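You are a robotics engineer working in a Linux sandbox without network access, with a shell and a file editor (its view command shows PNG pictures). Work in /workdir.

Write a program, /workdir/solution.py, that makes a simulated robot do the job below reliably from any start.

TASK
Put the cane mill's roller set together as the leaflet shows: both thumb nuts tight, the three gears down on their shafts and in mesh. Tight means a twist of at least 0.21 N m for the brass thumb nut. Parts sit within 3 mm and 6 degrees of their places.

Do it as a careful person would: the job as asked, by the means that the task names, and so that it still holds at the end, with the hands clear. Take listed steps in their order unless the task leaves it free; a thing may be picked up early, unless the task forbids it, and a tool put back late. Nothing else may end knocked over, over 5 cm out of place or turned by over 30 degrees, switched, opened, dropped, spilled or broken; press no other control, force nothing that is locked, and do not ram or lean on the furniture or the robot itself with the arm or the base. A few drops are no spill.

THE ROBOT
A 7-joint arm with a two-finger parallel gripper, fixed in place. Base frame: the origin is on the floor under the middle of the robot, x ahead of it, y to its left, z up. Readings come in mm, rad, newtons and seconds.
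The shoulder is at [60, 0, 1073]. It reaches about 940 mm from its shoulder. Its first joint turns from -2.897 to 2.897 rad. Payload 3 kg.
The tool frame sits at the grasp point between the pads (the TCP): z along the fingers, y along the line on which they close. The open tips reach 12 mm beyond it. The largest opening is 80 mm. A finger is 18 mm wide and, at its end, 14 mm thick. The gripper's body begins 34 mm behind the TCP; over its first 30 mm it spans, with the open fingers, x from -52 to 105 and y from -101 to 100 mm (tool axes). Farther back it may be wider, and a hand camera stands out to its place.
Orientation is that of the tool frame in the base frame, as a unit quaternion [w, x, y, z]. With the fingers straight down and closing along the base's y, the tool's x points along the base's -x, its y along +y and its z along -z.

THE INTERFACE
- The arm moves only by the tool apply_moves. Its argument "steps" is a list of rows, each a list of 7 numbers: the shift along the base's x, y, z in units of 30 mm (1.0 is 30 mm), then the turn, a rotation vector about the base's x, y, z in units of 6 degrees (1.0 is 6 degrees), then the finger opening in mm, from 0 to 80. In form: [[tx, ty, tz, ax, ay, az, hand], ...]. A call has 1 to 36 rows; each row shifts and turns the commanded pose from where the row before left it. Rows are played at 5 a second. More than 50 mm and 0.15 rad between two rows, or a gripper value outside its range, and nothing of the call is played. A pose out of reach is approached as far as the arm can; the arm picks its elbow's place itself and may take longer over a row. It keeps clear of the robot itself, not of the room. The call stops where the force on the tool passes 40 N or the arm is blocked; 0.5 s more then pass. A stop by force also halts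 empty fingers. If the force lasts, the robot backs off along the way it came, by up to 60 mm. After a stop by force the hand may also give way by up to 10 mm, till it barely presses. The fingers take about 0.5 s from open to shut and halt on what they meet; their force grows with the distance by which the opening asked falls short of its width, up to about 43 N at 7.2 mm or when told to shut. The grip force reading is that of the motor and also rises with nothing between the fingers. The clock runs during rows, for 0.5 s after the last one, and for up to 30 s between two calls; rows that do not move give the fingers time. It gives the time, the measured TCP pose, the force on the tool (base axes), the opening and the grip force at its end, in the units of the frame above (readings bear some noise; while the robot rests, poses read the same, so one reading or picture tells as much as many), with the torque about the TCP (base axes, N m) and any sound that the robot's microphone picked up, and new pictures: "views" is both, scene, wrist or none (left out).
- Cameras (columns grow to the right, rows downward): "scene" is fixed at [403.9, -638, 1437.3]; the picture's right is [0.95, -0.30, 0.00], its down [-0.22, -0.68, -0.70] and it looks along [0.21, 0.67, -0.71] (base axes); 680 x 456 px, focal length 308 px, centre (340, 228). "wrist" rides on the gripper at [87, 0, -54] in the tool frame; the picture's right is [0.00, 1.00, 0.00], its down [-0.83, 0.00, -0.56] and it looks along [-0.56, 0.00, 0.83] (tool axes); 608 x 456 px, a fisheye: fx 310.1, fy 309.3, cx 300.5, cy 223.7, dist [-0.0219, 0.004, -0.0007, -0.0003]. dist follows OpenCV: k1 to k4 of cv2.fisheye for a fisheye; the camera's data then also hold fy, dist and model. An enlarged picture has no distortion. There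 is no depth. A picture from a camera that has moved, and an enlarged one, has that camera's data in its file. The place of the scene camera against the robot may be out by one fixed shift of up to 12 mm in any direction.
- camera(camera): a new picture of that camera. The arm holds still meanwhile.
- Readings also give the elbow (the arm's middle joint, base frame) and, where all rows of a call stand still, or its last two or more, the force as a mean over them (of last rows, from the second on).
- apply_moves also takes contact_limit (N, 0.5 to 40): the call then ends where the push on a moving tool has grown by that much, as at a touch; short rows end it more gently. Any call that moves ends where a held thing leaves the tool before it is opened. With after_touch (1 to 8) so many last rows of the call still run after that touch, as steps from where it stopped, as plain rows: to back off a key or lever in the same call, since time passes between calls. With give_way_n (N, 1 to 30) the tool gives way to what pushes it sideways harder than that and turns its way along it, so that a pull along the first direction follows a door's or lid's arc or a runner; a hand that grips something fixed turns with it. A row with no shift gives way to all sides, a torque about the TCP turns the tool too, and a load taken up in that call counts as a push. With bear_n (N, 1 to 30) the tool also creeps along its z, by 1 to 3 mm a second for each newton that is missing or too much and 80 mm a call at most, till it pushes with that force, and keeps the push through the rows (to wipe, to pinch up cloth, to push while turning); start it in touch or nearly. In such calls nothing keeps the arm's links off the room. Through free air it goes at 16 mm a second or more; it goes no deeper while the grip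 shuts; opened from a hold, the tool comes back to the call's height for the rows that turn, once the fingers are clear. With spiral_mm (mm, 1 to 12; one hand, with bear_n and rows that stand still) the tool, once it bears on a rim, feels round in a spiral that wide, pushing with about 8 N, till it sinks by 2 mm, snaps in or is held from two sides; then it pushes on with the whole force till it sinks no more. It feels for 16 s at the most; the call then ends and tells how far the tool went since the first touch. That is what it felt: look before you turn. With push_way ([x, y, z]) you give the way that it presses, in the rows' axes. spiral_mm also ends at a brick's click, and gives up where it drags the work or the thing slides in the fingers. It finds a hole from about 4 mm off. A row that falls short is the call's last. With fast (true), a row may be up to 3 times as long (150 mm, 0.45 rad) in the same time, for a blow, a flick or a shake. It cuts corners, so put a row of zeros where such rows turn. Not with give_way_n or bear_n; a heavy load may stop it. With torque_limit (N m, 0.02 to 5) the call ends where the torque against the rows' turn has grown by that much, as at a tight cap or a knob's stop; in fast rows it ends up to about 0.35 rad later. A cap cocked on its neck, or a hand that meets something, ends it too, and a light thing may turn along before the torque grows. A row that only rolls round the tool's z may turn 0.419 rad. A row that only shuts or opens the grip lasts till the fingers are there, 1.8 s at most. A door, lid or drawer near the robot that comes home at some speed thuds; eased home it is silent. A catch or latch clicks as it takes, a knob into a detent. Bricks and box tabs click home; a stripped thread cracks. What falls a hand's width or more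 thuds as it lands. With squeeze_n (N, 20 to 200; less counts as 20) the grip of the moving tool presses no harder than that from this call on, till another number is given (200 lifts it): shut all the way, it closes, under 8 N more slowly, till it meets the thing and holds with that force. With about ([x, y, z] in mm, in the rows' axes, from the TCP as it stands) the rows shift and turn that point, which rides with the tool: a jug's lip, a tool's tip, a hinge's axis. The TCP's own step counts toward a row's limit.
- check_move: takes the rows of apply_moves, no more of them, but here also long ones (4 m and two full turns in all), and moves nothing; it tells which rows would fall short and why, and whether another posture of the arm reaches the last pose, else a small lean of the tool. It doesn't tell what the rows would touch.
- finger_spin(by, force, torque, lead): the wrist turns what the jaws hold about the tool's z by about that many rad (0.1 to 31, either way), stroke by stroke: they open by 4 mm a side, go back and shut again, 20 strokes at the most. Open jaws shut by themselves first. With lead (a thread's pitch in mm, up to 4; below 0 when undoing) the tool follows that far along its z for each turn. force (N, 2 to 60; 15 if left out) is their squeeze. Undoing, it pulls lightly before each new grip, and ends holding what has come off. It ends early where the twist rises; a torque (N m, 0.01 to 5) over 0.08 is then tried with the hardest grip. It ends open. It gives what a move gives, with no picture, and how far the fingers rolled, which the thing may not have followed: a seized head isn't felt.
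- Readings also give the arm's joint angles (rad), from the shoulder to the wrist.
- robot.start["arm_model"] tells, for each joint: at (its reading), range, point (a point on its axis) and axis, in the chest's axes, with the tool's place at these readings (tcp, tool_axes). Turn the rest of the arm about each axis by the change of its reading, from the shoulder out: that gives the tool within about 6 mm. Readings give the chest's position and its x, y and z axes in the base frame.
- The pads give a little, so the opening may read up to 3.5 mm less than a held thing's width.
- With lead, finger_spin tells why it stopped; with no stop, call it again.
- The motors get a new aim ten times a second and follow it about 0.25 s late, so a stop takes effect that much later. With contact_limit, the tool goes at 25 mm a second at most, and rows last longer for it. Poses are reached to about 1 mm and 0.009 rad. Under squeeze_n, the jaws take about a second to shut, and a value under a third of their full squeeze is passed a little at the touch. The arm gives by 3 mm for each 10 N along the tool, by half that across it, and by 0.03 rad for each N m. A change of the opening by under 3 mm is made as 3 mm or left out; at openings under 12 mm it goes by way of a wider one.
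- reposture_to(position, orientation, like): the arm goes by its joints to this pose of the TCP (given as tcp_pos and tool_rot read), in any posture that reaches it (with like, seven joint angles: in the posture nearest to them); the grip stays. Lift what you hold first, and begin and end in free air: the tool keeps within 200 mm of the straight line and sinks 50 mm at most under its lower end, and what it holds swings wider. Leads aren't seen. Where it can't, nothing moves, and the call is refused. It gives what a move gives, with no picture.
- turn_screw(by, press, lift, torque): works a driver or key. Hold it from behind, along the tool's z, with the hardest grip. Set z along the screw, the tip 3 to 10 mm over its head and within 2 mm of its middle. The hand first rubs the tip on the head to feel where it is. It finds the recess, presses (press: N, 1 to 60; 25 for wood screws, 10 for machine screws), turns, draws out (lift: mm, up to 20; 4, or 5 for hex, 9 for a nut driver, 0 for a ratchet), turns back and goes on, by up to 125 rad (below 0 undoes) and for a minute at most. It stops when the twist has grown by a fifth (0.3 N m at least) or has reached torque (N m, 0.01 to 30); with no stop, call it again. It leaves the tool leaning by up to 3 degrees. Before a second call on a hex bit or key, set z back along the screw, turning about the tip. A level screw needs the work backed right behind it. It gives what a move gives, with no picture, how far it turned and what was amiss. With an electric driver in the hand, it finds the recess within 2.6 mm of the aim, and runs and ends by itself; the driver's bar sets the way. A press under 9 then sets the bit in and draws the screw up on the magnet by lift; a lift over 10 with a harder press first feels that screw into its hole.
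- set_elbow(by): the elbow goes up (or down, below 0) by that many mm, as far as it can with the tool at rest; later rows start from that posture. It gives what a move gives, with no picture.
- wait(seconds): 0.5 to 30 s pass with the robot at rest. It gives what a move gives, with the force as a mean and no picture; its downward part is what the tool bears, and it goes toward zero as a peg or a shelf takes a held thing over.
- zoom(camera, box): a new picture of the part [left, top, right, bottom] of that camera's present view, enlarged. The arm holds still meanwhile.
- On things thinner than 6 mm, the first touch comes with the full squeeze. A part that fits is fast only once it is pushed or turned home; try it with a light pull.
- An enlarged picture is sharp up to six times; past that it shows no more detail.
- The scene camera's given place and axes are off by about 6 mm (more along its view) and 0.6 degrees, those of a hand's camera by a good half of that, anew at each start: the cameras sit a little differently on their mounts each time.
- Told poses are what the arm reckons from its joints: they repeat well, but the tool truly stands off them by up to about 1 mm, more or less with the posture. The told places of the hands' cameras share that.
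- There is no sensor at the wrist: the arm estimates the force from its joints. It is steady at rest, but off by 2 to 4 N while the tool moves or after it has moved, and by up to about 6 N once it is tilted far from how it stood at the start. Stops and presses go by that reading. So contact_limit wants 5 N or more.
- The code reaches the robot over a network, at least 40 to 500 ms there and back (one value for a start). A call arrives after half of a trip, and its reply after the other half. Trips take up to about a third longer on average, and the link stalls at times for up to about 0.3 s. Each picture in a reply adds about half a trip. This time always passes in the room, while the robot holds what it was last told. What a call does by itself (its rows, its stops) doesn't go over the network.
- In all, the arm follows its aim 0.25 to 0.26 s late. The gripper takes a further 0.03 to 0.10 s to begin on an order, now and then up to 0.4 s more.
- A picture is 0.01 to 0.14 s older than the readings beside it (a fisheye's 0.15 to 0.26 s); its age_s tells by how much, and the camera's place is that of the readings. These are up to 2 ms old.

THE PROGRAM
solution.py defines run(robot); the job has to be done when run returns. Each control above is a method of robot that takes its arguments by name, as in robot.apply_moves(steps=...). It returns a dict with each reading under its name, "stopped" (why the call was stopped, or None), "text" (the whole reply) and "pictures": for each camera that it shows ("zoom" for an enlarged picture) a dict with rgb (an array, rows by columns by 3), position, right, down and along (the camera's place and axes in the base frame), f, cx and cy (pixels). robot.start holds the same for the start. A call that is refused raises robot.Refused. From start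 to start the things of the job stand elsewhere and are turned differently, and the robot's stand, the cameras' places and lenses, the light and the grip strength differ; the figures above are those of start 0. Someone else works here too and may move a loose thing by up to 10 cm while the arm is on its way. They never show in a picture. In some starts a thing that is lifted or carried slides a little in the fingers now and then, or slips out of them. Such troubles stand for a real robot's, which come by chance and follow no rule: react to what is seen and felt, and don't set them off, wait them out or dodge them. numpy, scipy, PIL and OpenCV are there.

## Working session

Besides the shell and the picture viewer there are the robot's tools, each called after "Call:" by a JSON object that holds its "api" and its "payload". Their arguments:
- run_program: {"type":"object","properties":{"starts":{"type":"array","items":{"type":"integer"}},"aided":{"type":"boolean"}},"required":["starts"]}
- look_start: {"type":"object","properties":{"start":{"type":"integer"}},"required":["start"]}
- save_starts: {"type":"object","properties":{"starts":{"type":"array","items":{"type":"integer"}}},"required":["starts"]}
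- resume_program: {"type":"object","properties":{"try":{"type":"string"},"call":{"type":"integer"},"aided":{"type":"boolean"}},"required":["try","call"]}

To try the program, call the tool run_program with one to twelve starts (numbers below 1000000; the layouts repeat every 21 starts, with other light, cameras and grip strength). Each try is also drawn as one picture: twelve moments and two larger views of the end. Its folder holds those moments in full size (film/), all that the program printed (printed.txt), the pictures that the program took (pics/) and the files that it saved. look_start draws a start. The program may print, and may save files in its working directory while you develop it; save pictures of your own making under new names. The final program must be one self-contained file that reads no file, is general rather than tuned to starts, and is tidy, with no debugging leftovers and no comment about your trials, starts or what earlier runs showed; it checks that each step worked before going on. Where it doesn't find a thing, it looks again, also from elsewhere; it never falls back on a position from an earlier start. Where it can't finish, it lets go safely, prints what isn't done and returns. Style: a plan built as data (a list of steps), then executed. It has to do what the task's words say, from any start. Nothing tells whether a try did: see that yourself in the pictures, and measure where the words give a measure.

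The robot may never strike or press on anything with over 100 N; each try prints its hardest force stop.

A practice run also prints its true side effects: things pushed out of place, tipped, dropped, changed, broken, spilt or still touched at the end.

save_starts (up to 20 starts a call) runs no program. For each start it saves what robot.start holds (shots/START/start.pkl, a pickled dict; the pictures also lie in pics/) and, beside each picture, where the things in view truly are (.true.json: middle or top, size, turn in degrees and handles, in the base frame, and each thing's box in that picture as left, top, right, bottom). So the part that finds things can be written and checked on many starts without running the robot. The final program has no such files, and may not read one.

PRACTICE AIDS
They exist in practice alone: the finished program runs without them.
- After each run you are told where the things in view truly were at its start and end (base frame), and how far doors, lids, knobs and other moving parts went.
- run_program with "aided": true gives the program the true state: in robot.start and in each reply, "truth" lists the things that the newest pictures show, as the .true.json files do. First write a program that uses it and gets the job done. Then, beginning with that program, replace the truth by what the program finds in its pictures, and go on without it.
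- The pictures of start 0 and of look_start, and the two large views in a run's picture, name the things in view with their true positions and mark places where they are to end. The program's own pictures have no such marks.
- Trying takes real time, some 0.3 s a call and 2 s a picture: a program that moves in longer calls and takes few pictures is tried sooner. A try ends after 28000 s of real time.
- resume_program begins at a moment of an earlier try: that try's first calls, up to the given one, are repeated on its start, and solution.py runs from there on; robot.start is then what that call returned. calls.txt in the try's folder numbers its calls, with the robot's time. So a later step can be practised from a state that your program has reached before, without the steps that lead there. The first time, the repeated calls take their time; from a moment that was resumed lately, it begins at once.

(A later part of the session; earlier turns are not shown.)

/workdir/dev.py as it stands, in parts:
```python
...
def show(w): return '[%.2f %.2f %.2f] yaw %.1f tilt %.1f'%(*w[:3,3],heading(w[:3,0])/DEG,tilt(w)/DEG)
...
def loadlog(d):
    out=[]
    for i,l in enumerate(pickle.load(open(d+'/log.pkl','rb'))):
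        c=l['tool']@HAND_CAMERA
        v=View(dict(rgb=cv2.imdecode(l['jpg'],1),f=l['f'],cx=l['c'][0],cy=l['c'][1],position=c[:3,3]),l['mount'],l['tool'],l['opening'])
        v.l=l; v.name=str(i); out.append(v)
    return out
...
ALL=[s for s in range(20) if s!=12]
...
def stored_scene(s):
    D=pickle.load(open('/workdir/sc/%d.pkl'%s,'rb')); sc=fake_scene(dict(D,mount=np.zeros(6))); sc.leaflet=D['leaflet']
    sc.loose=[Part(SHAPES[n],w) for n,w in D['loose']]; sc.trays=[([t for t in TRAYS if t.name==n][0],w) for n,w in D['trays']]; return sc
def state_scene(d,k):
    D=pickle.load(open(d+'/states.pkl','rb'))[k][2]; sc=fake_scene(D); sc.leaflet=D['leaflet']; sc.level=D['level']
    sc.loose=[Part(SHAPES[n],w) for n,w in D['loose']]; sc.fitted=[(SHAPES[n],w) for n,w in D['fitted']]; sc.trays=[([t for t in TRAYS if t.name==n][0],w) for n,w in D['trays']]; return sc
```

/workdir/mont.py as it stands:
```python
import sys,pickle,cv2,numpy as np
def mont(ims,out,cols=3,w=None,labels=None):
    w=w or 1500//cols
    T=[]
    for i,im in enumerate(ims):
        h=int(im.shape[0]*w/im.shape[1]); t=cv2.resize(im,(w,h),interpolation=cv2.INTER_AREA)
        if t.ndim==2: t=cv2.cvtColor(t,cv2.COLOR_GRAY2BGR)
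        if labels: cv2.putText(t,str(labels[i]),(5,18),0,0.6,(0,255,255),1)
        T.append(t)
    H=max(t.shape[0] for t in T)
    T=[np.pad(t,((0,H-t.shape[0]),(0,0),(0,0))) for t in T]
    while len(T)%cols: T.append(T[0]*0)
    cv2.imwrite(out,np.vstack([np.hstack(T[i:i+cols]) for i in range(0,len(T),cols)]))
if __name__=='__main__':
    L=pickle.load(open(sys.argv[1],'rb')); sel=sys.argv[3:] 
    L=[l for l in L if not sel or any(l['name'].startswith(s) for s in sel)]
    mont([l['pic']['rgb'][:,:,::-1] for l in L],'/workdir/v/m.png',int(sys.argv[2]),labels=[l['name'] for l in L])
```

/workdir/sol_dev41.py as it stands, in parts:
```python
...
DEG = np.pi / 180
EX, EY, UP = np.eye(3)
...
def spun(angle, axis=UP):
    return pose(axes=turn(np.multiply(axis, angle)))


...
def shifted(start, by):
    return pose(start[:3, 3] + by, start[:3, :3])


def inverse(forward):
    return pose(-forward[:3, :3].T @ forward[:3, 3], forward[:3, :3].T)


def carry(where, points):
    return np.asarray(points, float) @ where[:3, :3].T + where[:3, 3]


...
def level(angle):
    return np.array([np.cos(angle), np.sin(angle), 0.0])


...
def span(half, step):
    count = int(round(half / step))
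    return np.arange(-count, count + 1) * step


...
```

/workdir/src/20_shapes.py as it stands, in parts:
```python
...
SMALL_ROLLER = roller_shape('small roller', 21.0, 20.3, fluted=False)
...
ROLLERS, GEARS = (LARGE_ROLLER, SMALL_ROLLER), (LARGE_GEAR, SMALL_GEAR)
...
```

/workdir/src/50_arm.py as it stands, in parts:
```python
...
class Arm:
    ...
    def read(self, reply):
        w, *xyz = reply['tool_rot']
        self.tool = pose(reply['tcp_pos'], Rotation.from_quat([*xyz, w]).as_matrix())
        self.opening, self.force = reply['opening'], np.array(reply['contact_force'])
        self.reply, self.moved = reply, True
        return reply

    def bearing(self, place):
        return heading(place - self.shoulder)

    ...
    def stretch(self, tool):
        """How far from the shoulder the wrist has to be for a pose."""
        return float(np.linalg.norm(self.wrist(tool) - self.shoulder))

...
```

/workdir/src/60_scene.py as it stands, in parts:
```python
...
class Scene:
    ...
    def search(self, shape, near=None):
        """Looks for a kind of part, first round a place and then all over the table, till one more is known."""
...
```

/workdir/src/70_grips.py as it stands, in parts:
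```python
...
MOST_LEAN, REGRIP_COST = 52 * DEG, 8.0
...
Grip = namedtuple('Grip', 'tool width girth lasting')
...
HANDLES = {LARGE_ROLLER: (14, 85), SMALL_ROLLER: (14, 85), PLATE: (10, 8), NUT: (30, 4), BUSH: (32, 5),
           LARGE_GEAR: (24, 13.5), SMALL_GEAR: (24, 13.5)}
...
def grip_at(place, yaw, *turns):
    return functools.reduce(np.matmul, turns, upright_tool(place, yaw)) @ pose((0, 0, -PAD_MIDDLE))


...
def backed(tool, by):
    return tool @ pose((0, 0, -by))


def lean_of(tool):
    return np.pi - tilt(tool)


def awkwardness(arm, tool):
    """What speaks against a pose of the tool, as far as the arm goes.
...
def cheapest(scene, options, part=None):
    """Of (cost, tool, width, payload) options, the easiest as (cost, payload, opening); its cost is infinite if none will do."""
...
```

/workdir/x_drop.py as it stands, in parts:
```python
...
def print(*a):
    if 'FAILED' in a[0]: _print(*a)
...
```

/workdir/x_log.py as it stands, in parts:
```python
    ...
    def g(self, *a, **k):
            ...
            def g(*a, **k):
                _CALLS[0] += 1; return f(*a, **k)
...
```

View /workdir/v/leaf.png

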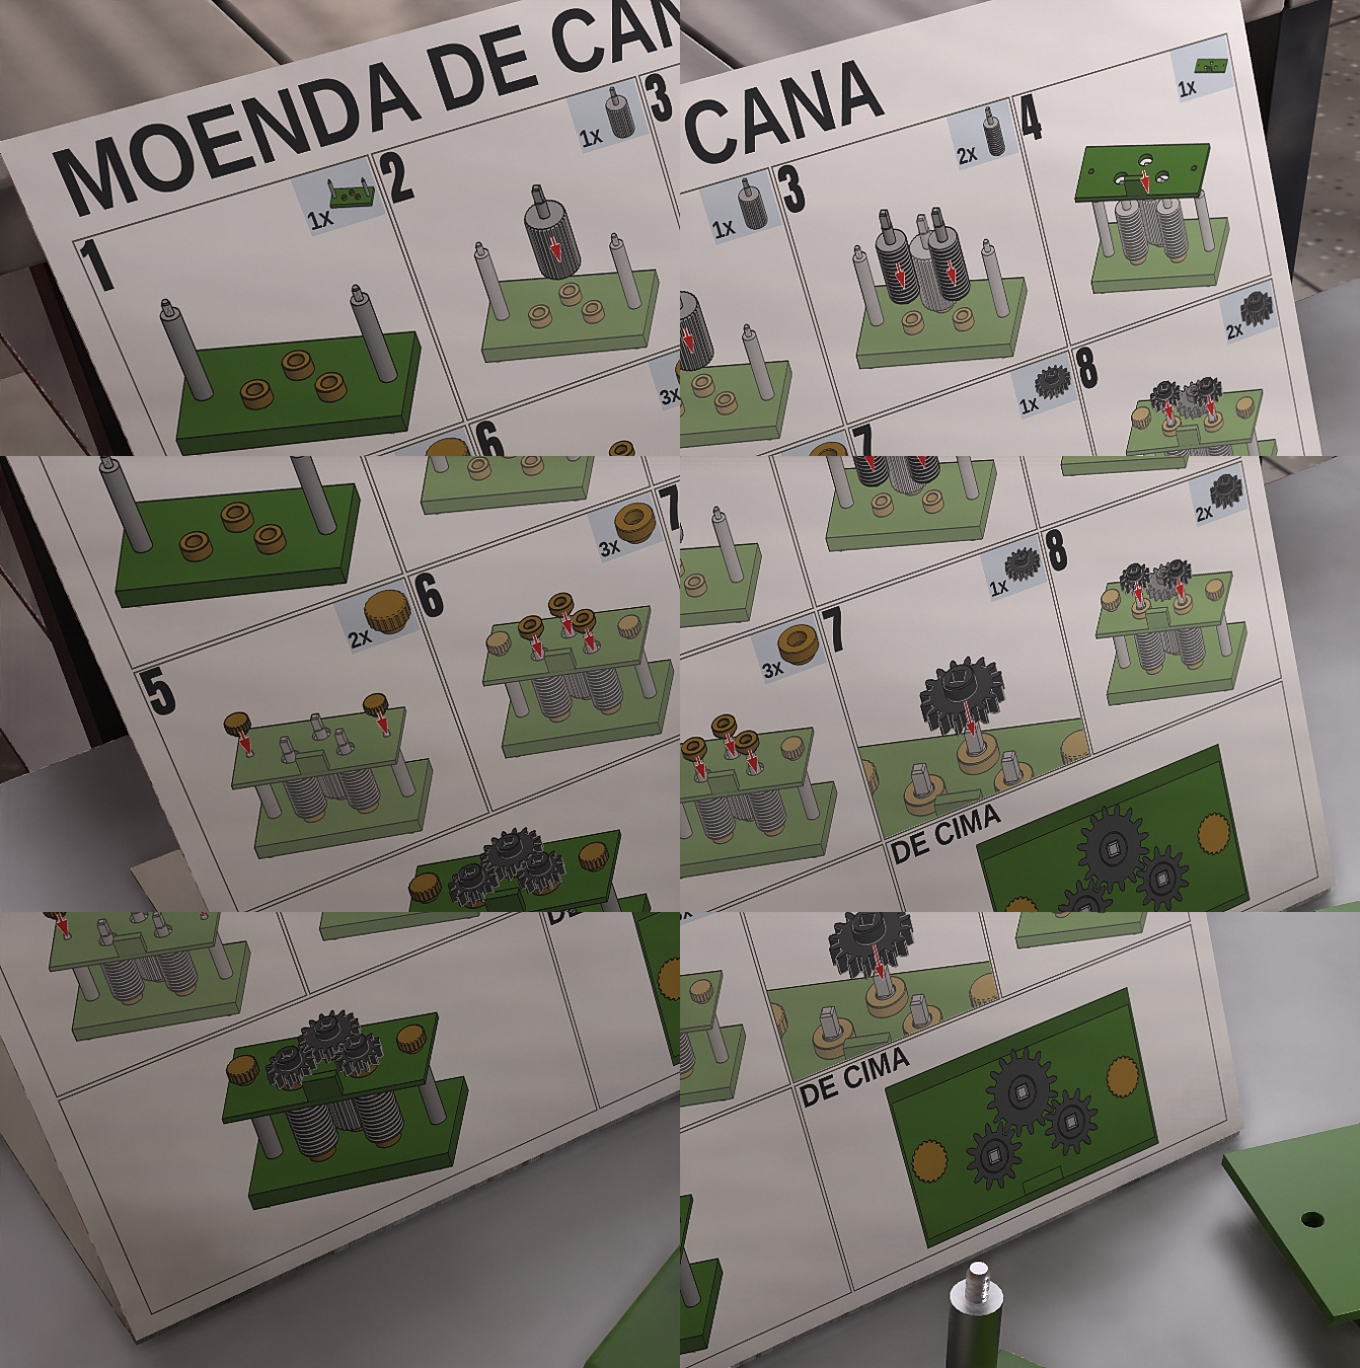

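Call:
{"api": "run_program", "payload": {"starts": [410,411,412,413,414,415,416,417,418,420]}}

```text
start 410: the program ran to its end; ended at 1089 s after 669 calls; force stops 1, the hardest at 40 N; side effects: none; picture: runs/048_start410/film.png
truly, at the start (base frame, mm): cane mill frame middle [615.0, -52.0, 800.0], turned -179.0 degrees; large mill roller middle [497.0, 60.0, 799.0], turned -180.0 degrees; brass bush middle [630.0, -233.0, 751.0], turned -4.0 degrees; large gear middle [552.0, -313.0, 755.0], turned -94.0 degrees; small mill roller middle [489.0, 398.0, 803.0], turned -52.0 degrees; brass bush middle [624.0, -318.0, 751.0], turned -4.0 degrees; small gear middle [558.0, -225.0, 755.0], turned -77.0 degrees; small mill roller middle [665.0, 323.0, 803.0], turned -132.0 degrees; brass bush middle [601.0, -395.0, 751.0], turned -130.0 degrees; small gear middle [523.0, -423.0, 755.0], turned -122.0 degrees; bearing plate middle [695.0, -412.0, 770.0], turned 85.0 degrees; brass thumb nut middle [542.0, 464.0, 749.0], turned 142.0 degrees; brass thumb nut middle [570.0, 378.0, 753.0], turned -146.0 degrees; roller tray middle [615.0, 300.0, 748.0], turned -90.0 degrees
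truly, at the end (base frame, mm): cane mill frame middle [614.0, -52.0, 800.0], turned -180.0 degrees; large mill roller middle [614.0, -72.0, 822.0], turned 179.0 degrees; brass bush middle [650.0, -36.0, 856.0], turned -26.0 degrees; large gear middle [614.0, -72.0, 875.0], turned 0.0 degrees; small mill roller middle [649.0, -35.0, 822.0], turned -91.0 degrees; small gear middle [578.0, -36.0, 875.0], turned -90.0 degrees; small mill roller middle [578.0, -35.0, 822.0], turned -179.0 degrees; small gear middle [650.0, -36.0, 875.0], turned -89.0 degrees; bearing plate middle [614.0, -49.0, 863.0], turned -180.0 degrees; brass thumb nut middle [524.0, -52.0, 863.0], turned -157.0 degrees; brass thumb nut middle [704.0, -50.0, 863.0], turned -61.0 degrees
second thumb nut: the arm was stopped: stopped in row 3: the held thing left the tool; the commanded pose is now the measured one
bush of the second small roller: the bush caught on a rim
bush of the second small roller: the bush caught on a rim
first small gear: the arm was stopped: stopped in row 4: the held thing left the tool; the commanded pose is now the measured one
The roller set is assembled.

start 411: the program ran to its end; ended at 838 s after 531 calls; force stops 0; side effects: none; picture: runs/048_start411/film.png
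truly, at the start (base frame, mm): cane mill frame middle [468.0, 458.0, 800.0], turned -112.0 degrees; large mill roller middle [391.0, 277.0, 799.0], turned 126.0 degrees; brass bush middle [593.0, 248.0, 751.0], turned -176.0 degrees; large gear middle [575.0, 150.0, 755.0], turned -45.0 degrees; small mill roller middle [203.0, 708.0, 803.0], turned 111.0 degrees; brass bush middle [644.0, 183.0, 751.0], turned -60.0 degrees; small gear middle [513.0, 213.0, 755.0], turned -28.0 degrees; small mill roller middle [295.0, 758.0, 803.0], turned -138.0 degrees; brass bush middle [745.0, 164.0, 751.0], turned 169.0 degrees; small gear middle [637.0, 88.0, 755.0], turned -11.0 degrees; bearing plate middle [702.0, 338.0, 771.0], turned -61.0 degrees; brass thumb nut middle [279.0, 613.0, 753.0], turned 35.0 degrees; brass thumb nut middle [118.0, 773.0, 749.0], turned 152.0 degrees; roller tray middle [237.0, 628.0, 748.0], turned -51.0 degrees
truly, at the end (base frame, mm): cane mill frame middle [469.0, 458.0, 800.0], turned -112.0 degrees; large mill roller middle [486.0, 450.0, 822.0], turned 156.0 degrees; large gear middle [486.0, 451.0, 875.0], turned -23.0 degrees; small mill roller middle [467.0, 498.0, 822.0], turned 69.0 degrees; small gear middle [467.0, 497.0, 875.0], turned -22.0 degrees; small mill roller middle [440.0, 431.0, 822.0], turned 159.0 degrees; brass bush middle [467.0, 497.0, 856.0], turned -159.0 degrees; small gear middle [440.0, 431.0, 875.0], turned 68.0 degrees; bearing plate middle [466.0, 459.0, 863.0], turned -113.0 degrees; brass thumb nut middle [502.0, 542.0, 863.0], turned 144.0 degrees; brass thumb nut middle [434.0, 375.0, 863.0], turned -124.0 degrees
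bush of the second small roller: the bush was not where it had been
The roller set is assembled.

start 412: the program ran to its end; ended at 1102 s after 586 calls; force stops 0; side effects: none; picture: runs/048_start412/film.png
truly, at the start (base frame, mm): cane mill frame middle [532.0, 467.0, 800.0], turned 74.0 degrees; large mill roller middle [290.0, 468.0, 803.0], turned 161.0 degrees; brass bush middle [651.0, 265.0, 751.0], turned 37.0 degrees; large gear middle [645.0, 153.0, 755.0], turned -53.0 degrees; small mill roller middle [320.0, 591.0, 778.0], turned 137.0 degrees; brass bush middle [703.0, 197.0, 751.0], turned 37.0 degrees; small gear middle [592.0, 223.0, 755.0], turned -36.0 degrees; small mill roller middle [248.0, 783.0, 803.0], turned 19.0 degrees; brass bush middle [754.0, 129.0, 751.0], turned 37.0 degrees; small gear middle [710.0, 85.0, 755.0], turned 106.0 degrees; bearing plate middle [813.0, 197.0, 771.0], turned -57.0 degrees; brass thumb nut middle [165.0, 749.0, 749.0], turned -74.0 degrees; brass thumb nut middle [322.0, 681.0, 753.0], turned 146.0 degrees; gear tray middle [727.0, 215.0, 748.0], turned -53.0 degrees
truly, at the end (base frame, mm): cane mill frame middle [532.0, 466.0, 800.0], turned 73.0 degrees; large mill roller middle [514.0, 472.0, 822.0], turned 162.0 degrees; brass bush middle [538.0, 427.0, 856.0], turned 70.0 degrees; large gear middle [514.0, 472.0, 875.0], turned -17.0 degrees; small mill roller middle [558.0, 496.0, 822.0], turned -109.0 degrees; small gear middle [559.0, 495.0, 875.0], turned -17.0 degrees; small mill roller middle [538.0, 427.0, 822.0], turned -16.0 degrees; small gear middle [538.0, 428.0, 875.0], turned 73.0 degrees; bearing plate middle [535.0, 466.0, 863.0], turned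 73.0 degrees; brass thumb nut middle [559.0, 552.0, 863.0], turned 5.0 degrees; brass thumb nut middle [507.0, 380.0, 863.0], turned -122.0 degrees
first thumb nut: the arm was stopped: stopped in row 3: the held thing left the tool; the commanded pose is now the measured one
bush of the large roller: the bush does not show on its seat
first small gear: the small gear was not where it had been
The roller set is assembled.

start 413: the program ran to its end; ended at 957 s after 573 calls; force stops 0; side effects: none; picture: runs/048_start413/film.png
truly, at the start (base frame, mm): cane mill frame middle [400.0, 554.0, 800.0], turned -152.0 degrees; large mill roller middle [237.0, 520.0, 767.0], turned 165.0 degrees; brass bush middle [642.0, 127.0, 747.0], turned 58.0 degrees; large gear middle [504.0, 221.0, 755.0], turned -45.0 degrees; small mill roller middle [77.0, 817.0, 803.0], turned 132.0 degrees; brass bush middle [555.0, 272.0, 751.0], turned 45.0 degrees; small gear middle [442.0, 284.0, 755.0], turned -28.0 degrees; small mill roller middle [209.0, 705.0, 803.0], turned -130.0 degrees; brass bush middle [589.0, 190.0, 751.0], turned -144.0 degrees; small gear middle [553.0, 140.0, 755.0], turned 33.0 degrees; bearing plate middle [696.0, 213.0, 769.0], turned 132.0 degrees; brass thumb nut middle [51.0, 767.0, 753.0], turned -138.0 degrees; brass thumb nut middle [192.0, 809.0, 753.0], turned -5.0 degrees; roller tray middle [114.0, 737.0, 748.0], turned -53.0 degrees
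truly, at the end (base frame, mm): cane mill frame middle [400.0, 554.0, 800.0], turned -152.0 degrees; large mill roller middle [409.0, 538.0, 822.0], turned -154.0 degrees; brass bush middle [423.0, 587.0, 856.0], turned 116.0 degrees; large gear middle [408.0, 538.0, 875.0], turned 28.0 degrees; small mill roller middle [423.0, 587.0, 822.0], turned 117.0 degrees; brass bush middle [359.0, 553.0, 856.0], turned 25.0 degrees; small gear middle [423.0, 587.0, 875.0], turned 28.0 degrees; small mill roller middle [359.0, 552.0, 822.0], turned -150.0 degrees; small gear middle [359.0, 552.0, 875.0], turned 118.0 degrees; bearing plate middle [397.0, 558.0, 863.0], turned -152.0 degrees; brass thumb nut middle [319.0, 513.0, 863.0], turned -43.0 degrees; brass thumb nut middle [479.0, 597.0, 863.0], turned 97.0 degrees; gear tray middle [576.0, 294.0, 748.0], turned -45.0 degrees
bush of the large roller: the bush does not show on its seat
The roller set is assembled.

start 414: the program ran to its end; ended at 1098 s after 640 calls; force stops 1, the hardest at 40 N; side effects: none; picture: runs/048_start414/film.png
truly, at the start (base frame, mm): cane mill frame middle [491.0, 499.0, 800.0], turned -61.0 degrees; large mill roller middle [351.0, 451.0, 767.0], turned 48.0 degrees; brass bush middle [602.0, 278.0, 751.0], turned 46.0 degrees; large gear middle [613.0, 167.0, 755.0], turned -44.0 degrees; small mill roller middle [212.0, 796.0, 765.0], turned 125.0 degrees; brass bush middle [656.0, 244.0, 751.0], turned -20.0 degrees; small gear middle [548.0, 218.0, 755.0], turned 109.0 degrees; small mill roller middle [305.0, 817.0, 765.0], turned 23.0 degrees; brass bush middle [725.0, 160.0, 751.0], turned 46.0 degrees; small gear middle [677.0, 106.0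, 755.0], turned -10.0 degrees; bearing plate middle [786.0, 195.0, 770.0], turned -63.0 degrees; brass thumb nut middle [148.0, 749.0, 753.0], turned -91.0 degrees; brass thumb nut middle [275.0, 715.0, 753.0], turned -168.0 degrees; gear tray middle [684.0, 240.0, 748.0], turned -44.0 degrees
truly, at the end (base frame, mm): cane mill frame middle [490.0, 499.0, 800.0], turned -61.0 degrees; large mill roller middle [507.0, 508.0, 822.0], turned -62.0 degrees; large gear middle [507.0, 508.0, 875.0], turned 30.0 degrees; small mill roller middle [493.0, 459.0, 822.0], turned 120.0 degrees; small gear middle [458.0, 522.0, 875.0], turned 118.0 degrees; small mill roller middle [458.0, 523.0, 822.0], turned 30.0 degrees; brass bush middle [458.0, 523.0, 856.0], turned 54.0 degrees; small gear middle [494.0, 459.0, 875.0], turned 29.0 degrees; bearing plate middle [488.0, 498.0, 863.0], turned -61.0 degrees; brass thumb nut middle [446.0, 578.0, 863.0], turned -33.0 degrees; brass thumb nut middle [533.0, 420.0, 863.0], turned -70.0 degrees
bush of the second small roller: the arm was stopped: stopped in row 3: the held thing left the tool; the commanded pose is now the measured one
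The roller set is assembled.

start 415: the program ran to its end; ended at 877 s after 561 calls; force stops 0; side effects: none; picture: runs/048_start415/film.png
truly, at the start (base frame, mm): cane mill frame middle [617.0, -411.0, 800.0], turned -167.0 degrees; large mill roller middle [533.0, -215.0, 767.0], turned -42.0 degrees; brass bush middle [399.0, -508.0, 751.0], turned -54.0 degrees; large gear middle [288.0, -499.0, 755.0], turned -144.0 degrees; small mill roller middle [913.0, -209.0, 803.0], turned -4.0 degrees; brass bush middle [330.0, -557.0, 751.0], turned -54.0 degrees; small gear middle [360.0, -448.0, 755.0], turned -127.0 degrees; small mill roller middle [770.0, -276.0, 803.0], turned 20.0 degrees; brass bush middle [261.0, -607.0, 751.0], turned -54.0 degrees; small gear middle [209.0, -572.0, 755.0], turned 46.0 degrees; bearing plate middle [374.0, -683.0, 771.0], turned 13.0 degrees; brass thumb nut middle [805.0, -140.0, 753.0], turned -169.0 degrees; brass thumb nut middle [874.0, -56.0, 753.0], turned 60.0 degrees
truly, at the end (base frame, mm): cane mill frame middle [616.0, -410.0, 800.0], turned -167.0 degrees; large mill roller middle [621.0, -429.0, 822.0], turned 10.0 degrees; brass bush middle [578.0, -401.0, 856.0], turned -2.0 degrees; large gear middle [621.0, -429.0, 875.0], turned -78.0 degrees; small mill roller middle [648.0, -386.0, 822.0], turned -77.0 degrees; small gear middle [577.0, -401.0, 875.0], turned -165.0 degrees; small mill roller middle [578.0, -401.0, 822.0], turned 13.0 degrees; brass bush middle [648.0, -386.0, 856.0], turned 9.0 degrees; small gear middle [648.0, -386.0, 875.0], turned -165.0 degrees; bearing plate middle [616.0, -407.0, 863.0], turned -167.0 degrees; brass thumb nut middle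 [528.0, -429.0, 863.0], turned -72.0 degrees; brass thumb nut middle [704.0, -389.0, 863.0], turned 127.0 degrees
The roller set is assembled.

start 416: the program ran to its end; ended at 1595 s after 1044 calls; force stops 0; side effects: cm roller1 on the floor; picture: runs/048_start416/film.png
truly, at the start (base frame, mm): cane mill frame middle [774.0, 62.0, 800.0], turned -162.0 degrees; large mill roller middle [559.0, 129.0, 799.0], turned 77.0 degrees; brass bush middle [724.0, -160.0, 751.0], turned 158.0 degrees; large gear middle [610.0, -262.0, 755.0], turned -97.0 degrees; small mill roller middle [667.0, 576.0, 761.0], turned 8.0 degrees; brass bush middle [682.0, -271.0, 751.0], turned -7.0 degrees; small gear middle [621.0, -174.0, 755.0], turned -80.0 degrees; small mill roller middle [784.0, 477.0, 803.0], turned -110.0 degrees; brass bush middle [671.0, -355.0, 751.0], turned -7.0 degrees; small gear middle [600.0, -349.0, 755.0], turned -63.0 degrees; bearing plate middle [810.0, -336.0, 770.0], turned 138.0 degrees; brass thumb nut middle [582.0, 387.0, 753.0], turned -93.0 degrees; brass thumb nut middle [693.0, 399.0, 753.0], turned 104.0 degrees
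truly, at the end (base frame, mm): cane mill frame middle [774.0, 62.0, 800.0], turned -162.0 degrees; large mill roller middle [780.0, 44.0, 822.0], turned 67.0 degrees; brass bush middle [724.0, -160.0, 751.0], turned 158.0 degrees; large gear middle [610.0, -262.0, 755.0], turned -97.0 degrees; small mill roller middle [674.0, 666.0, 21.0], turned -7.0 degrees; brass bush middle [682.0, -271.0, 751.0], turned -7.0 degrees; small gear middle [621.0, -174.0, 755.0], turned -80.0 degrees; small mill roller middle [734.0, 68.0, 822.0], turned -134.0 degrees; brass bush middle [671.0, -355.0, 751.0], turned -7.0 degrees; small gear middle [600.0, -349.0, 755.0], turned -63.0 degrees; bearing plate middle [810.0, -336.0, 770.0], turned 138.0 degrees; brass thumb nut middle [582.0, 387.0, 753.0], turned -93.0 degrees; brass thumb nut middle [693.0, 399.0, 753.0], turned 104.0 degrees
second small roller: the arm was stopped: stopped in row 14: the held thing left the tool; the commanded pose is now the measured one
second small roller: no small roller was found
second small roller: no small roller was found
second small roller: no small roller was found
second small roller: no small roller was found
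second small roller: no small roller was found
second small roller: no small roller was found
second small roller: no small roller was found
Not done: second small roller, bearing plate, first thumb nut, second thumb nut, bush of the large roller, bush of the first small roller, bush of the second small roller, large gear, first small gear, second small gear

start 417: the program ran to its end; ended at 982 s after 576 calls; force stops 1, the hardest at 40 N; side effects: none; picture: runs/048_start417/film.png
truly, at the start (base frame, mm): cane mill frame middle [427.0, 561.0, 800.0], turned 49.0 degrees; large mill roller middle [187.0, 642.0, 803.0], turned -160.0 degrees; brass bush middle [566.0, 420.0, 751.0], turned 7.0 degrees; large gear middle [546.0, 225.0, 755.0], turned -44.0 degrees; small mill roller middle [88.0, 714.0, 803.0], turned -172.0 degrees; brass bush middle [595.0, 277.0, 751.0], turned 46.0 degrees; small gear middle [482.0, 285.0, 755.0], turned -27.0 degrees; small mill roller middle [282.0, 826.0, 803.0], turned -127.0 degrees; brass bush middle [672.0, 218.0, 751.0], turned -149.0 degrees; small gear middle [612.0, 150.0, 755.0], turned 163.0 degrees; bearing plate middle [743.0, 343.0, 771.0], turned -35.0 degrees; brass thumb nut middle [92.0, 806.0, 753.0], turned 131.0 degrees; brass thumb nut middle [162.0, 786.0, 753.0], turned -129.0 degrees; gear tray middle [616.0, 298.0, 748.0], turned -44.0 degrees
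truly, at the end (base frame, mm): cane mill frame middle [428.0, 559.0, 800.0], turned 48.0 degrees; large mill roller middle [415.0, 572.0, 822.0], turned 140.0 degrees; brass bush middle [417.0, 521.0, 856.0], turned -86.0 degrees; large gear middle [414.0, 572.0, 875.0], turned -42.0 degrees; small gear middle [466.0, 574.0, 875.0], turned -41.0 degrees; small mill roller middle [417.0, 521.0, 822.0], turned -133.0 degrees; brass bush middle [465.0, 574.0, 856.0], turned -101.0 degrees; small gear middle [417.0, 521.0, 875.0], turned -131.0 degrees; bearing plate middle [431.0, 556.0, 863.0], turned 48.0 degrees; brass thumb nut middle [369.0, 492.0, 863.0], turned -168.0 degrees; brass thumb nut middle [489.0, 626.0, 863.0], turned -26.0 degrees
bush of the large roller: the bush was not where it had been
bush of the large roller: the arm was stopped: stopped in row 2: the force on the tool passed its limit at 40 N (the readings are from after the stop); the commanded pose is now the measured one
The roller set is assembled.

start 418: the program ran to its end; ended at 924 s after 541 calls; force stops 1, the hardest at 40 N; side effects: none; picture: runs/048_start418/film.png
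truly, at the start (base frame, mm): cane mill frame middle [725.0, 96.0, 800.0], turned -102.0 degrees; large mill roller middle [587.0, 159.0, 799.0], turned 46.0 degrees; brass bush middle [661.0, -139.0, 751.0], turned -52.0 degrees; large gear middle [574.0, -251.0, 755.0], turned -74.0 degrees; small mill roller middle [731.0, 513.0, 803.0], turned -125.0 degrees; brass bush middle [644.0, -231.0, 751.0], turned 16.0 degrees; small gear middle [747.0, -103.0, 755.0], turned -150.0 degrees; small mill roller middle [579.0, 415.0, 803.0], turned -60.0 degrees; brass bush middle [667.0, -313.0, 751.0], turned 16.0 degrees; small gear middle [598.0, -336.0, 755.0], turned -40.0 degrees; bearing plate middle [764.0, -296.0, 770.0], turned -66.0 degrees; brass thumb nut middle [776.0, 372.0, 753.0], turned -34.0 degrees; brass thumb nut middle [601.0, 562.0, 749.0], turned 96.0 degrees; gear tray middle [673.0, -223.0, 748.0], turned -74.0 degrees
truly, at the end (base frame, mm): cane mill frame middle [724.0, 96.0, 800.0], turned -102.0 degrees; large mill roller middle [743.0, 91.0, 822.0], turned 74.0 degrees; brass bush middle [700.0, 63.0, 856.0], turned 28.0 degrees; large gear middle [743.0, 92.0, 875.0], turned -15.0 degrees; small mill roller middle [716.0, 134.0, 822.0], turned 173.0 degrees; small gear middle [716.0, 134.0, 875.0], turned 81.0 degrees; small mill roller middle [700.0, 64.0, 822.0], turned -97.0 degrees; brass bush middle [715.0, 134.0, 856.0], turned 22.0 degrees; small gear middle [700.0, 63.0, 875.0], turned -98.0 degrees; bearing plate middle [722.0, 96.0, 863.0], turned -102.0 degrees; brass thumb nut middle [742.0, 184.0, 863.0], turned 77.0 degrees; brass thumb nut middle [705.0, 8.0, 863.0], turned 164.0 degrees
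The roller set is assembled.

start 420: the program ran to its end; ended at 1255 s after 773 calls; force stops 0; side effects: none; picture: runs/048_start420/film.png
truly, at the start (base frame, mm): cane mill frame middle [690.0, -3.0, 800.0], turned -175.0 degrees; large mill roller middle [611.0, 259.0, 803.0], turned -151.0 degrees; brass bush middle [629.0, -222.0, 751.0], turned 4.0 degrees; large gear middle [563.0, -312.0, 755.0], turned -86.0 degrees; small mill roller middle [821.0, 493.0, 766.0], turned 170.0 degrees; brass bush middle [635.0, -307.0, 751.0], turned 4.0 degrees; small gear middle [557.0, -225.0, 755.0], turned -69.0 degrees; small mill roller middle [694.0, 434.0, 803.0], turned -177.0 degrees; brass bush middle [642.0, -391.0, 751.0], turned 4.0 degrees; small gear middle [570.0, -400.0, 755.0], turned -52.0 degrees; bearing plate middle [721.0, -305.0, 771.0], turned 105.0 degrees; brass thumb nut middle [742.0, 324.0, 753.0], turned 76.0 degrees; brass thumb nut middle [697.0, 376.0, 753.0], turned -29.0 degrees; gear tray middle [665.0, -304.0, 748.0], turned -86.0 degrees
truly, at the end (base frame, mm): cane mill frame middle [690.0, -3.0, 800.0], turned -175.0 degrees; large mill roller middle [691.0, -22.0, 822.0], turned 180.0 degrees; brass bush middle [629.0, -222.0, 751.0], turned 4.0 degrees; large gear middle [563.0, -312.0, 755.0], turned -86.0 degrees; small mill roller middle [833.0, 491.0, 766.0], turned 161.0 degrees; brass bush middle [635.0, -307.0, 751.0], turned 4.0 degrees; small gear middle [557.0, -225.0, 755.0], turned -69.0 degrees; small mill roller middle [652.0, 10.0, 822.0], turned 156.0 degrees; brass bush middle [642.0, -391.0, 751.0], turned 4.0 degrees; small gear middle [570.0, -400.0, 755.0],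 turned -52.0 degrees; bearing plate middle [721.0, -305.0, 771.0], turned 105.0 degrees; brass thumb nut middle [742.0, 324.0, 753.0], turned 76.0 degrees; brass thumb nut middle [697.0, 376.0, 753.0], turned -29.0 degrees
second small roller: the arm was stopped: stopped in row 3: the held thing left the tool; the commanded pose is now the measured one
second small roller: there is no way to take the small roller
second small roller: there is no way to take the small roller
second small roller: the small roller was not where it had been
second small roller: there is no way to take the small roller
second small roller: no small roller was found
second small roller: no small roller was found
second small roller: no small roller was found
Not done: second small roller, bearing plate, first thumb nut, second thumb nut, bush of the large roller, bush of the first small roller, bush of the second small roller, large gear, first small gear, second small gear
```

```bash
cd /workdir; for s in 416 420; do echo "--- $s"; awk '/===== first small roller/,0' runs/048_start$s/log.txt | cut -c1-210 | head -26; done
```

```text
--- 416
t185 v36 carry_out ===== first small roller done; call 117 cpu 64 rss 335 dq -25
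t205 v40 sight small roller [675.65 516.28 760.60] yaw 9.1 tilt 89.7 sr/90:0.58
t209 v41 sight small roller [675.58 516.34 760.61] yaw 8.9 tilt 89.8 sr/90:0.57
t209 v41 approach lean23 tw53 d715 lasting True op28
t211 v41 play {'contact_limit': 10} [660.  611.3 763.9] F[1.7 0.3 0.1] op28.3 g0  
t212 v41 play {'squeeze_n': 200} [659.9 611.2 763.4] F[0.8 0.4 0. ] op13.3 g37  
t214 v41 play {'squeeze_n': 20} [659.9 611.2 763.4] F[1.2 0.4 0. ] op13.5 g20  
t217 v41 play {} [660.8 611.  870.4] F[0.7 0.7 0.1] op0.0 g22  stopped in row 14: the held thing left the tool; the commanded pose is now the measured on
t219 EXTRA ['heard: thud'] ['stopped', 'text', 'heard', 'pictures']
t222 v41 play {'contact_limit': 20} [660.8 610.6 915.7] F[ 1.9  0.8 -1.1] op22.0 g0  
t387 v79 search small roller missing 1 []
t387 v79 recover 
t542 v114 search small roller missing 1 []
t542 v114 approach TROUBLE no small roller was found m0.21,0.25
t571 v114 play {'contact_limit': 20} [ 640.7  505.6 1015.1] F[-0.1 -0.8 -1.3] op80.0 g0  
t571 v114 recover 
t706 v149 search small roller missing 1 []
t706 v149 approach TROUBLE no small roller was found m0.19,0.17
t736 v149 play {'contact_limit': 20} [ 719.8 -396.4 1014.3] F[-1.2  0.9 -0.1] op80.0 g0  
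t736 v149 recover 
t869 v184 search small roller missing 1 []
t869 v184 approach TROUBLE no small roller was found m0.24,0.22
t901 v184 play {'contact_limit': 20} [ 640.8  506.1 1014.8] F[ 0.2 -0.1  1. ] op80.0 g0  
t901 v184 recover 
t1034 v219 search small roller missing 1 []
t1034 v219 approach TROUBLE no small roller was found m0.15,0.08
--- 420
t172 v35 carry_out ===== first small roller done; call 107 cpu 70 rss 339 dq -46
t191 v39 sight small roller [807.20 437.76 783.05] yaw -63.9 tilt 106.5 sr/106:0.59
t195 v40 sight small roller [807.73 437.99 782.46] yaw -62.3 tilt 106.4 sr/106:0.57
t195 v40 approach lean35 tw35 d714 lasting False op62
t197 v40 play {'contact_limit': 10} [811.5 462.1 777.8] F[-2.9  0.2  2.3] op61.8 g0  
t199 v40 play {'squeeze_n': 200} [811.8 461.9 777.8] F[-3.4 -0.9  2. ] op41.4 g27  
t201 v40 play {} [812.8 461.8 810.4] F[-4.4 -0.6  0.6] op0.0 g21  stopped in row 3: the held thing left the tool; the commanded pose is now the measured one
t206 v40 play {'contact_limit': 20} [812.1 461.8 855.4] F[-1.4  0.7  1.5] op50.4 g0  
t220 v43 search small roller missing 0 ['[821.46 436.52 781.98] yaw -158.6 tilt 107.3']
t220 v43 recover 
t220 v43 doubt small roller [821.46 436.52 781.98] yaw -158.6 tilt 107.3 
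t249 v46 search small roller missing 0 ['[819.96 436.36 782.90] yaw 19.7 tilt 107.1']
t249 v46 approach TROUBLE there is no way to take the small roller m0.14,0.17
t269 v46 play {'contact_limit': 20} [ 759.4  371.2 1008.3] F[-0.9 -0.3 -1.9] op80.0 g0  
t269 v46 recover 
t269 v46 doubt small roller [819.96 436.36 782.90] yaw 19.7 tilt 107.1 
t426 v84 search small roller missing 0 ['[539.83 -551.76 766.29] yaw 75.6 tilt 96.0']
t426 v84 approach TROUBLE there is no way to take the small roller m0.32,0.33
t454 v84 play {'contact_limit': 20} [ 681.  -454.3 1015.7] F[ 0.   0.6 -0.8] op80.0 g0  
t454 v84 recover 
t469 v88 doubt small roller [539.83 -551.76 766.29] yaw 75.6 tilt 96.0 sr/98:0.12
t516 v96 reposture True[0.337, -0.276, 0.007, 2.194, 0.002, 1.225, -0.003]
t533 v101 search small roller missing 0 ['[819.83 435.01 782.95] yaw -161.6 tilt 106.9']
t533 v101 sight TROUBLE the small roller was not where it had been m0.26,0.18
t560 v101 play {'contact_limit': 20} [ 616.4 -407.8 1105.3] F[-0.7  1.3 -2.2] op79.6 g0  
t560 v101 recover 
```

```bash
cd /workdir && cat > c56.py <<'E'
import re,glob,collections
import numpy as np
cnt=collections.Counter()
for f in sorted(sum([glob.glob('runs/%s_start*/log.txt'%b) for b in '034 035 037 039 041 043 047 048'.split()],[])):
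    L=open(f).read().split('\n'); kind=None; seen=set(); step=0
    for i,l in enumerate(L):
        if '=====' in l: step+=1
        m=re.match(r't\d+ v\d+ sight (.*?) \[(.*?)\] yaw \S+ tilt (\S+)',l)
        if m: name,tl=m[1],float(m[3])
        m=re.search(r'approach lean(\d+) .*lasting (\w+)',l)
        if m: kind=(name if 'roller' in name else 'other','lying' if tl>45 else 'up',m[2]); lean=m[1]; fresh=True
        m=re.search(r"squeeze_n': 200\} \[(.*?)\].* g(\d+)",l)
        if m and kind and fresh: cnt[kind]+=1; p0=np.array(m[1].split(),float); g=m[2]; fresh=False; t0=int(l.split()[0][1:]); lost=False
        if kind and not fresh and not lost and ('left the tool' in l or 'left the fingers' in l or 'nearly slid' in l):
            lost=True; m=re.search(r'\[(.*?)\]',l); d=np.array(m[1].split(),float)-p0 if m else None
            print(f[5:17].replace('_start','_'),step,name,*kind[1:],'lean',lean,'g',g,'dt',int(l.split()[0][1:])-t0,d is not None and (round(np.hypot(*d[:2])),round(d[2])),re.findall(r'row \d+|nearly|fingers',l)[:1])
print(cnt)
E
python3 c56.py
```

```text
034_45/ 2 small roller up True lean 0 g 35 dt 11 (135, 159) ['row 6']
035_66/ 1 large roller lying True lean 3 g 32 dt 3 (0, 55) ['row 7']
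035_66/ 1 large roller lying True lean 1 g 32 dt 20 (152, 237) ['row 6']
035_78/ 11 small gear up True lean 0 g 43 dt 1 (0, 30) ['row 3']
035_81/ 9 bush up True lean 0 g 33 dt 13 False ['fingers']
035_82/ 2 small roller up True lean 0 g 39 dt 6 (15, 160) ['row 4']
037_68/ 6 thumb nut up True lean 35 g 30 dt 4 (62, 45) ['row 7']
039_112 4 bearing plate up True lean 0 g 32 dt 7 (59, 114) ['row 8']
039_120 3 small roller lying False lean 22 g 21 dt 2 (2, 33) ['row 3']
039_120 3 small roller lying True lean 4 g 21 dt 4 (1, 113) ['row 15']
039_120 11 small gear up True lean 0 g 21 dt 1 (0, 30) ['row 3']
041_310 12 small gear up True lean 0 g 25 dt 6 (167, 61) ['row 8']
041_310 12 small gear up True lean 0 g 25 dt 1 (1, 30) ['row 3']
041_311 2 small roller up True lean 25 g 26 dt 5 (114, 45) ['row 5']
043_336 10 large gear up True lean 0 g 43 dt 1 (1, 30) ['row 3']
043_345 10 large gear up True lean 0 g 37 dt 6 (132, 152) ['row 10']
043_351 8 bush up True lean 0 g 32 dt 6 (62, 96) ['row 6']
043_353 7 bush up True lean 0 g 29 dt 5 (90, 52) ['row 4']
047_402 10 large gear up True lean 0 g 35 dt 1 (1, 30) ['row 3']
047_403 5 thumb nut up True lean 0 g 29 dt 2 (0, 30) ['row 3']
048_410 6 thumb nut up True lean 0 g 21 dt 1 (1, 30) ['row 3']
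048_410 11 small gear up True lean 0 g 21 dt 5 (2, 104) ['row 4']
048_412 5 thumb nut up True lean 0 g 31 dt 2 (0, 30) ['row 3']
048_414 9 bush up True lean 0 g 29 dt 1 (1, 31) ['row 3']
048_416 3 small roller lying True lean 23 g 37 dt 5 (1, 107) ['row 14']
048_420 3 small roller lying False lean 35 g 27 dt 2 (1, 33) ['row 3']
Counter({('other', 'up', 'True'): 708, ('small roller', 'up', 'True'): 119, ('large roller', 'up', 'True'): 60, ('small roller', 'lying', 'True'): 39, ('small roller', 'lying', 'False'): 32, ('large roller', 'lying', 'True'): 22})
```

```bash
cd /workdir && export OMP_NUM_THREADS=1 OPENBLAS_NUM_THREADS=1 && cat > c57.py <<'E'
from dev import *
for d,k,pts in (('runs/048_start416',2,[(660,611,740),(675,516,740),(674,666,0)]),('runs/041_start311',1,[])):
    sc=state_scene(d,k); B=inverse(sc.corner); print(d,'corner',show(sc.corner),'wall',sc.wall,'frame',carry(B,sc.frame[:3,3]),'leaflet',carry(B,sc.leaflet[:3,3]),'robot',carry(B,sc.arm.shoulder))
    print([carry(B,p)[:2].round() for p in pts],[(t.name,carry(B,w[:3,3]).round()) for t,w in sc.trays],[(p.shape.name,carry(B,p.middle).round()) for p in sc.loose if p.shape in ROLLERS])
for s in ALL:
    sc=stored_scene(s); B=inverse(sc.corner)
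    print(s,[ (p.shape.name[0]+('L' if p.lying else ''),*carry(B,p.middle)[:2].round().astype(int).tolist()) for p in sc.loose if p.shape in ROLLERS],carry(B,sc.frame[:3,3])[:2].round())
E
python3 c57.py; awk '/===== large roller/,0' runs/041_start311/log.txt | cut -c1-180 | head -12; grep -o "small mill roller middle [^;]*" runs/041_start311/*.txt | head
```

```text
runs/048_start416 corner [511.61 647.16 739.44] yaw -90.1 tilt 0.0 wall -140.0 frame [583.92 263.93   0.6 ] leaflet [514.12 466.79   1.71] robot [ 647.79 -450.3   334.15]
[array([ 36., 148.]), array([131., 164.]), array([-19., 162.])] [('roller tray', array([297., 215.,   0.])), ('gear tray', array([921., 201.,   1.]))] [('small roller', array([ 76., 152.,  24.]))]
runs/041_start311 corner [509.99 645.85 739.62] yaw -90.0 tilt 0.0 wall -135.0 frame [582.8  263.91   0.67] leaflet [512.6  468.13   1.71] robot [ 646.14 -449.8   333.01]
[] [('roller tray', array([295., 216.,  -0.])), ('gear tray', array([919., 201.,   1.]))] [('small roller', array([168., 274.,  63.])), ('small roller', array([ 70., 157.,  19.]))]
0 [('s', 162, 234), ('l', 339, 150), ('sL', 105, 359)] [600. 230.]
1 [('s', 394, 258), ('s', 154, 241), ('lL', 480, 240)] [602. 204.]
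2 [('s', 153, 312), ('s', 242, 307), ('l', 387, 180)] [533. 254.]
3 [('s', 293, 183), ('sL', 119, 286), ('lL', 533, 100)] [622. 313.]
4 [('l', 643, 98), ('s', 204, 307), ('sL', 91, 112)] [596. 309.]
5 [('l', 482, 72), ('s', 167, 96), ('s', 371, 243)] [600. 255.]
6 [('s', 205, 323), ('l', 402, 60), ('s', 288, 179)] [600. 311.]
7 [('s', 134, 201), ('l', 555, 96), ('s', 256, 107)] [597. 264.]
8 [('s', 166, 330), ('s', 379, 244), ('l', 349, 138)] [588. 204.]
9 [('s', 294, 329), ('l', 408, 147)] [654. 222.]
10 [('l', 401, 98), ('s', 200, 260), ('s', 293, 264)] [581. 261.]
11 [('s', 200, 78), ('s', 275, 254), ('l', 538, 87)] [649. 204.]
13 [('s', 170, 267), ('l', 422, 75), ('sL', 355, 183)] [595. 247.]
14 [('s', 174, 222), ('s', 347, 236), ('lL', 499, 122)] [587. 264.]
15 [('sL', 183, 253), ('lL', 525, 105), ('sL', 235, 333)] [590. 239.]
16 [('s', 248, 333), ('s', 396, 279), ('lL', 520, 68)] [600. 266.]
17 [('s', 169, 273), ('l', 518, 49), ('sL', 73, 155)] [583. 264.]
18 [('s', 314, 322), ('s', 256, 106), ('l', 376, 125)] [605. 238.]
19 [('s', 183, 270), ('l', 538, 127), ('s', 281, 118)] [600. 264.]
t134 v26 carry_out ===== large roller done; call 77 cpu 53 rss 334 dq 1
t143 v27 sight small roller [784.46 477.76 743.93] yaw -21.0 tilt 0.0 m0.32,0.75
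t147 v28 sight small roller [784.50 477.81 743.97] yaw -21.0 tilt 0.0 m0.30,0.70
t147 v28 approach lean25 tw17 d706 lasting True op28
t149 v28 play {'contact_limit': 10} [783.5 476.9 844. ] F[ 1.1 -0.3  0.5] op27.9 g0  
t151 v28 play {'squeeze_n': 200} [783.4 476.9 843.7] F[2.1 1.1 0.7] op13.8 g26  
t153 v29 measure [40.46 -0.06 90.86] slant 24.8 moved 0.28 m0.68,0.71
t156 v29 play {} [763.6 364.3 888.7] F[0.5 1.5 0.1] op0.0 g20  stopped in row 5: the held thing left the tool; the commanded pose is now the measured one
t156 v29 follow_frame TROUBLE the arm was stopped: stopped in row 5: the held thing left the tool; the commanded pose is now the measured one m
t158 EXTRA ['heard: thud, thud'] ['stopped', 'text', 'heard', 'pictures']
t162 v29 play {'contact_limit': 20} [763.3 364.4 933.9] F[ 0.1  1.5 -1.1] op22.0 g0  
t331 v67 search small roller missing 1 ['[675.86 517.10 758.58] yaw -171.8 tilt 90.0']
```

View /workdir/runs/048_start416/film.png

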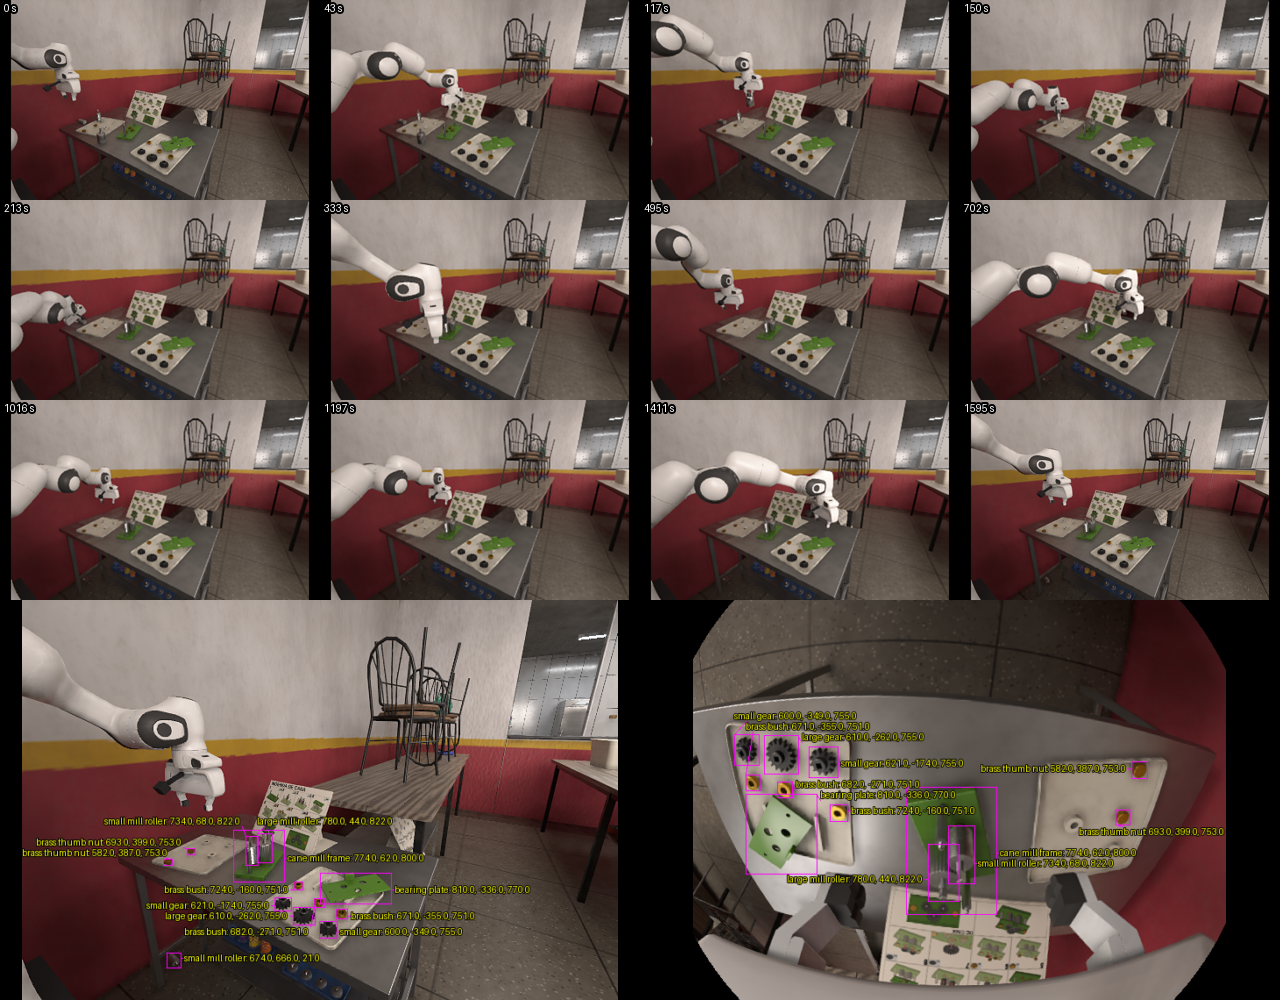

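```bash
cd /workdir && export OMP_NUM_THREADS=1 OPENBLAS_NUM_THREADS=1 && cat > c58.py <<'E'
from dev import *
import time
d='runs/048_start420'; sc=state_scene(d,2); V=loadlog(d)
F=[f for f in V[43].l['fits'] if f[0]=='small roller' and np.linalg.norm(f[1][:3,3]-(821.46,436.52,781.98))<.1]
p=[q for q in sc.loose if q.shape is SMALL_ROLLER][0]; old=p.pose; new=F[-1][1]; print(old[:3,2],new[:3,2])
width,floor=HANDLES[SMALL_ROLLER]
for name,w in (('old',old),('new',new),('new+8',shifted(new,8*level(sc.arm.bearing(new[:3,3]))))):
  p.pose=w
  for h,back in ((26,0),(26,5),(18,0),(18,5)):
    G=[Grip(backed(grip_at((0,0,h),yaw,spun(side*np.pi/2,EY),spun(skew),spun(pitch,EY)),back),42,42/np.cos(skew)+9*abs(np.tan(skew)),False) for skew in span(.35,.35) for yaw in np.arange(36)*10*DEG for side in (-1,1) for pitch in span(50*DEG,7*DEG)]
    O=[(0,w@g.tool,g.girth,g) for g in G if (w@g.tool)[2,2]<-np.cos(MOST_LEAN)]
    n=sum(awkwardness(sc.arm,o[1])<np.inf for o in O); c,g,op=cheapest(sc,O,p)
    print(name,h,back,'reachable',n,'min stretch %.0f'%min(sc.arm.stretch(o[1]) for o in O),'cost %.1f'%c,g and (round(lean_of(w@g.tool)/DEG),round(sc.arm.stretch(w@g.tool)),round(g.girth),op))
E
python3 c58.py
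```

```text
[ 0.22  0.94 -0.27] [ 0.21  0.93 -0.3 ]
old 26 0 reachable 46 min stretch 706 cost 9.9 (36, 715, 48, np.float64(61.99594415558062))
old 26 5 reachable 56 min stretch 701 cost 5.0 (36, 711, 48, np.float64(61.99594415558062))
old 18 0 reachable 65 min stretch 700 cost 9.6 (28, 719, 48, np.float64(61.99594415558062))
old 18 5 reachable 69 min stretch 696 cost 4.4 (34, 706, 48, np.float64(61.99594415558062))
new 26 0 reachable 21 min stretch 715 cost inf None
new 26 5 reachable 31 min stretch 711 cost inf None
new 18 0 reachable 35 min stretch 710 cost inf None
new 18 5 reachable 44 min stretch 705 cost 9.0 (33, 717, 48, np.float64(61.99594415558062))
new+8 26 0 reachable 0 min stretch 723 cost inf None
new+8 26 5 reachable 11 min stretch 718 cost inf None
new+8 18 0 reachable 14 min stretch 717 cost inf None
new+8 18 5 reachable 27 min stretch 713 cost inf None
```

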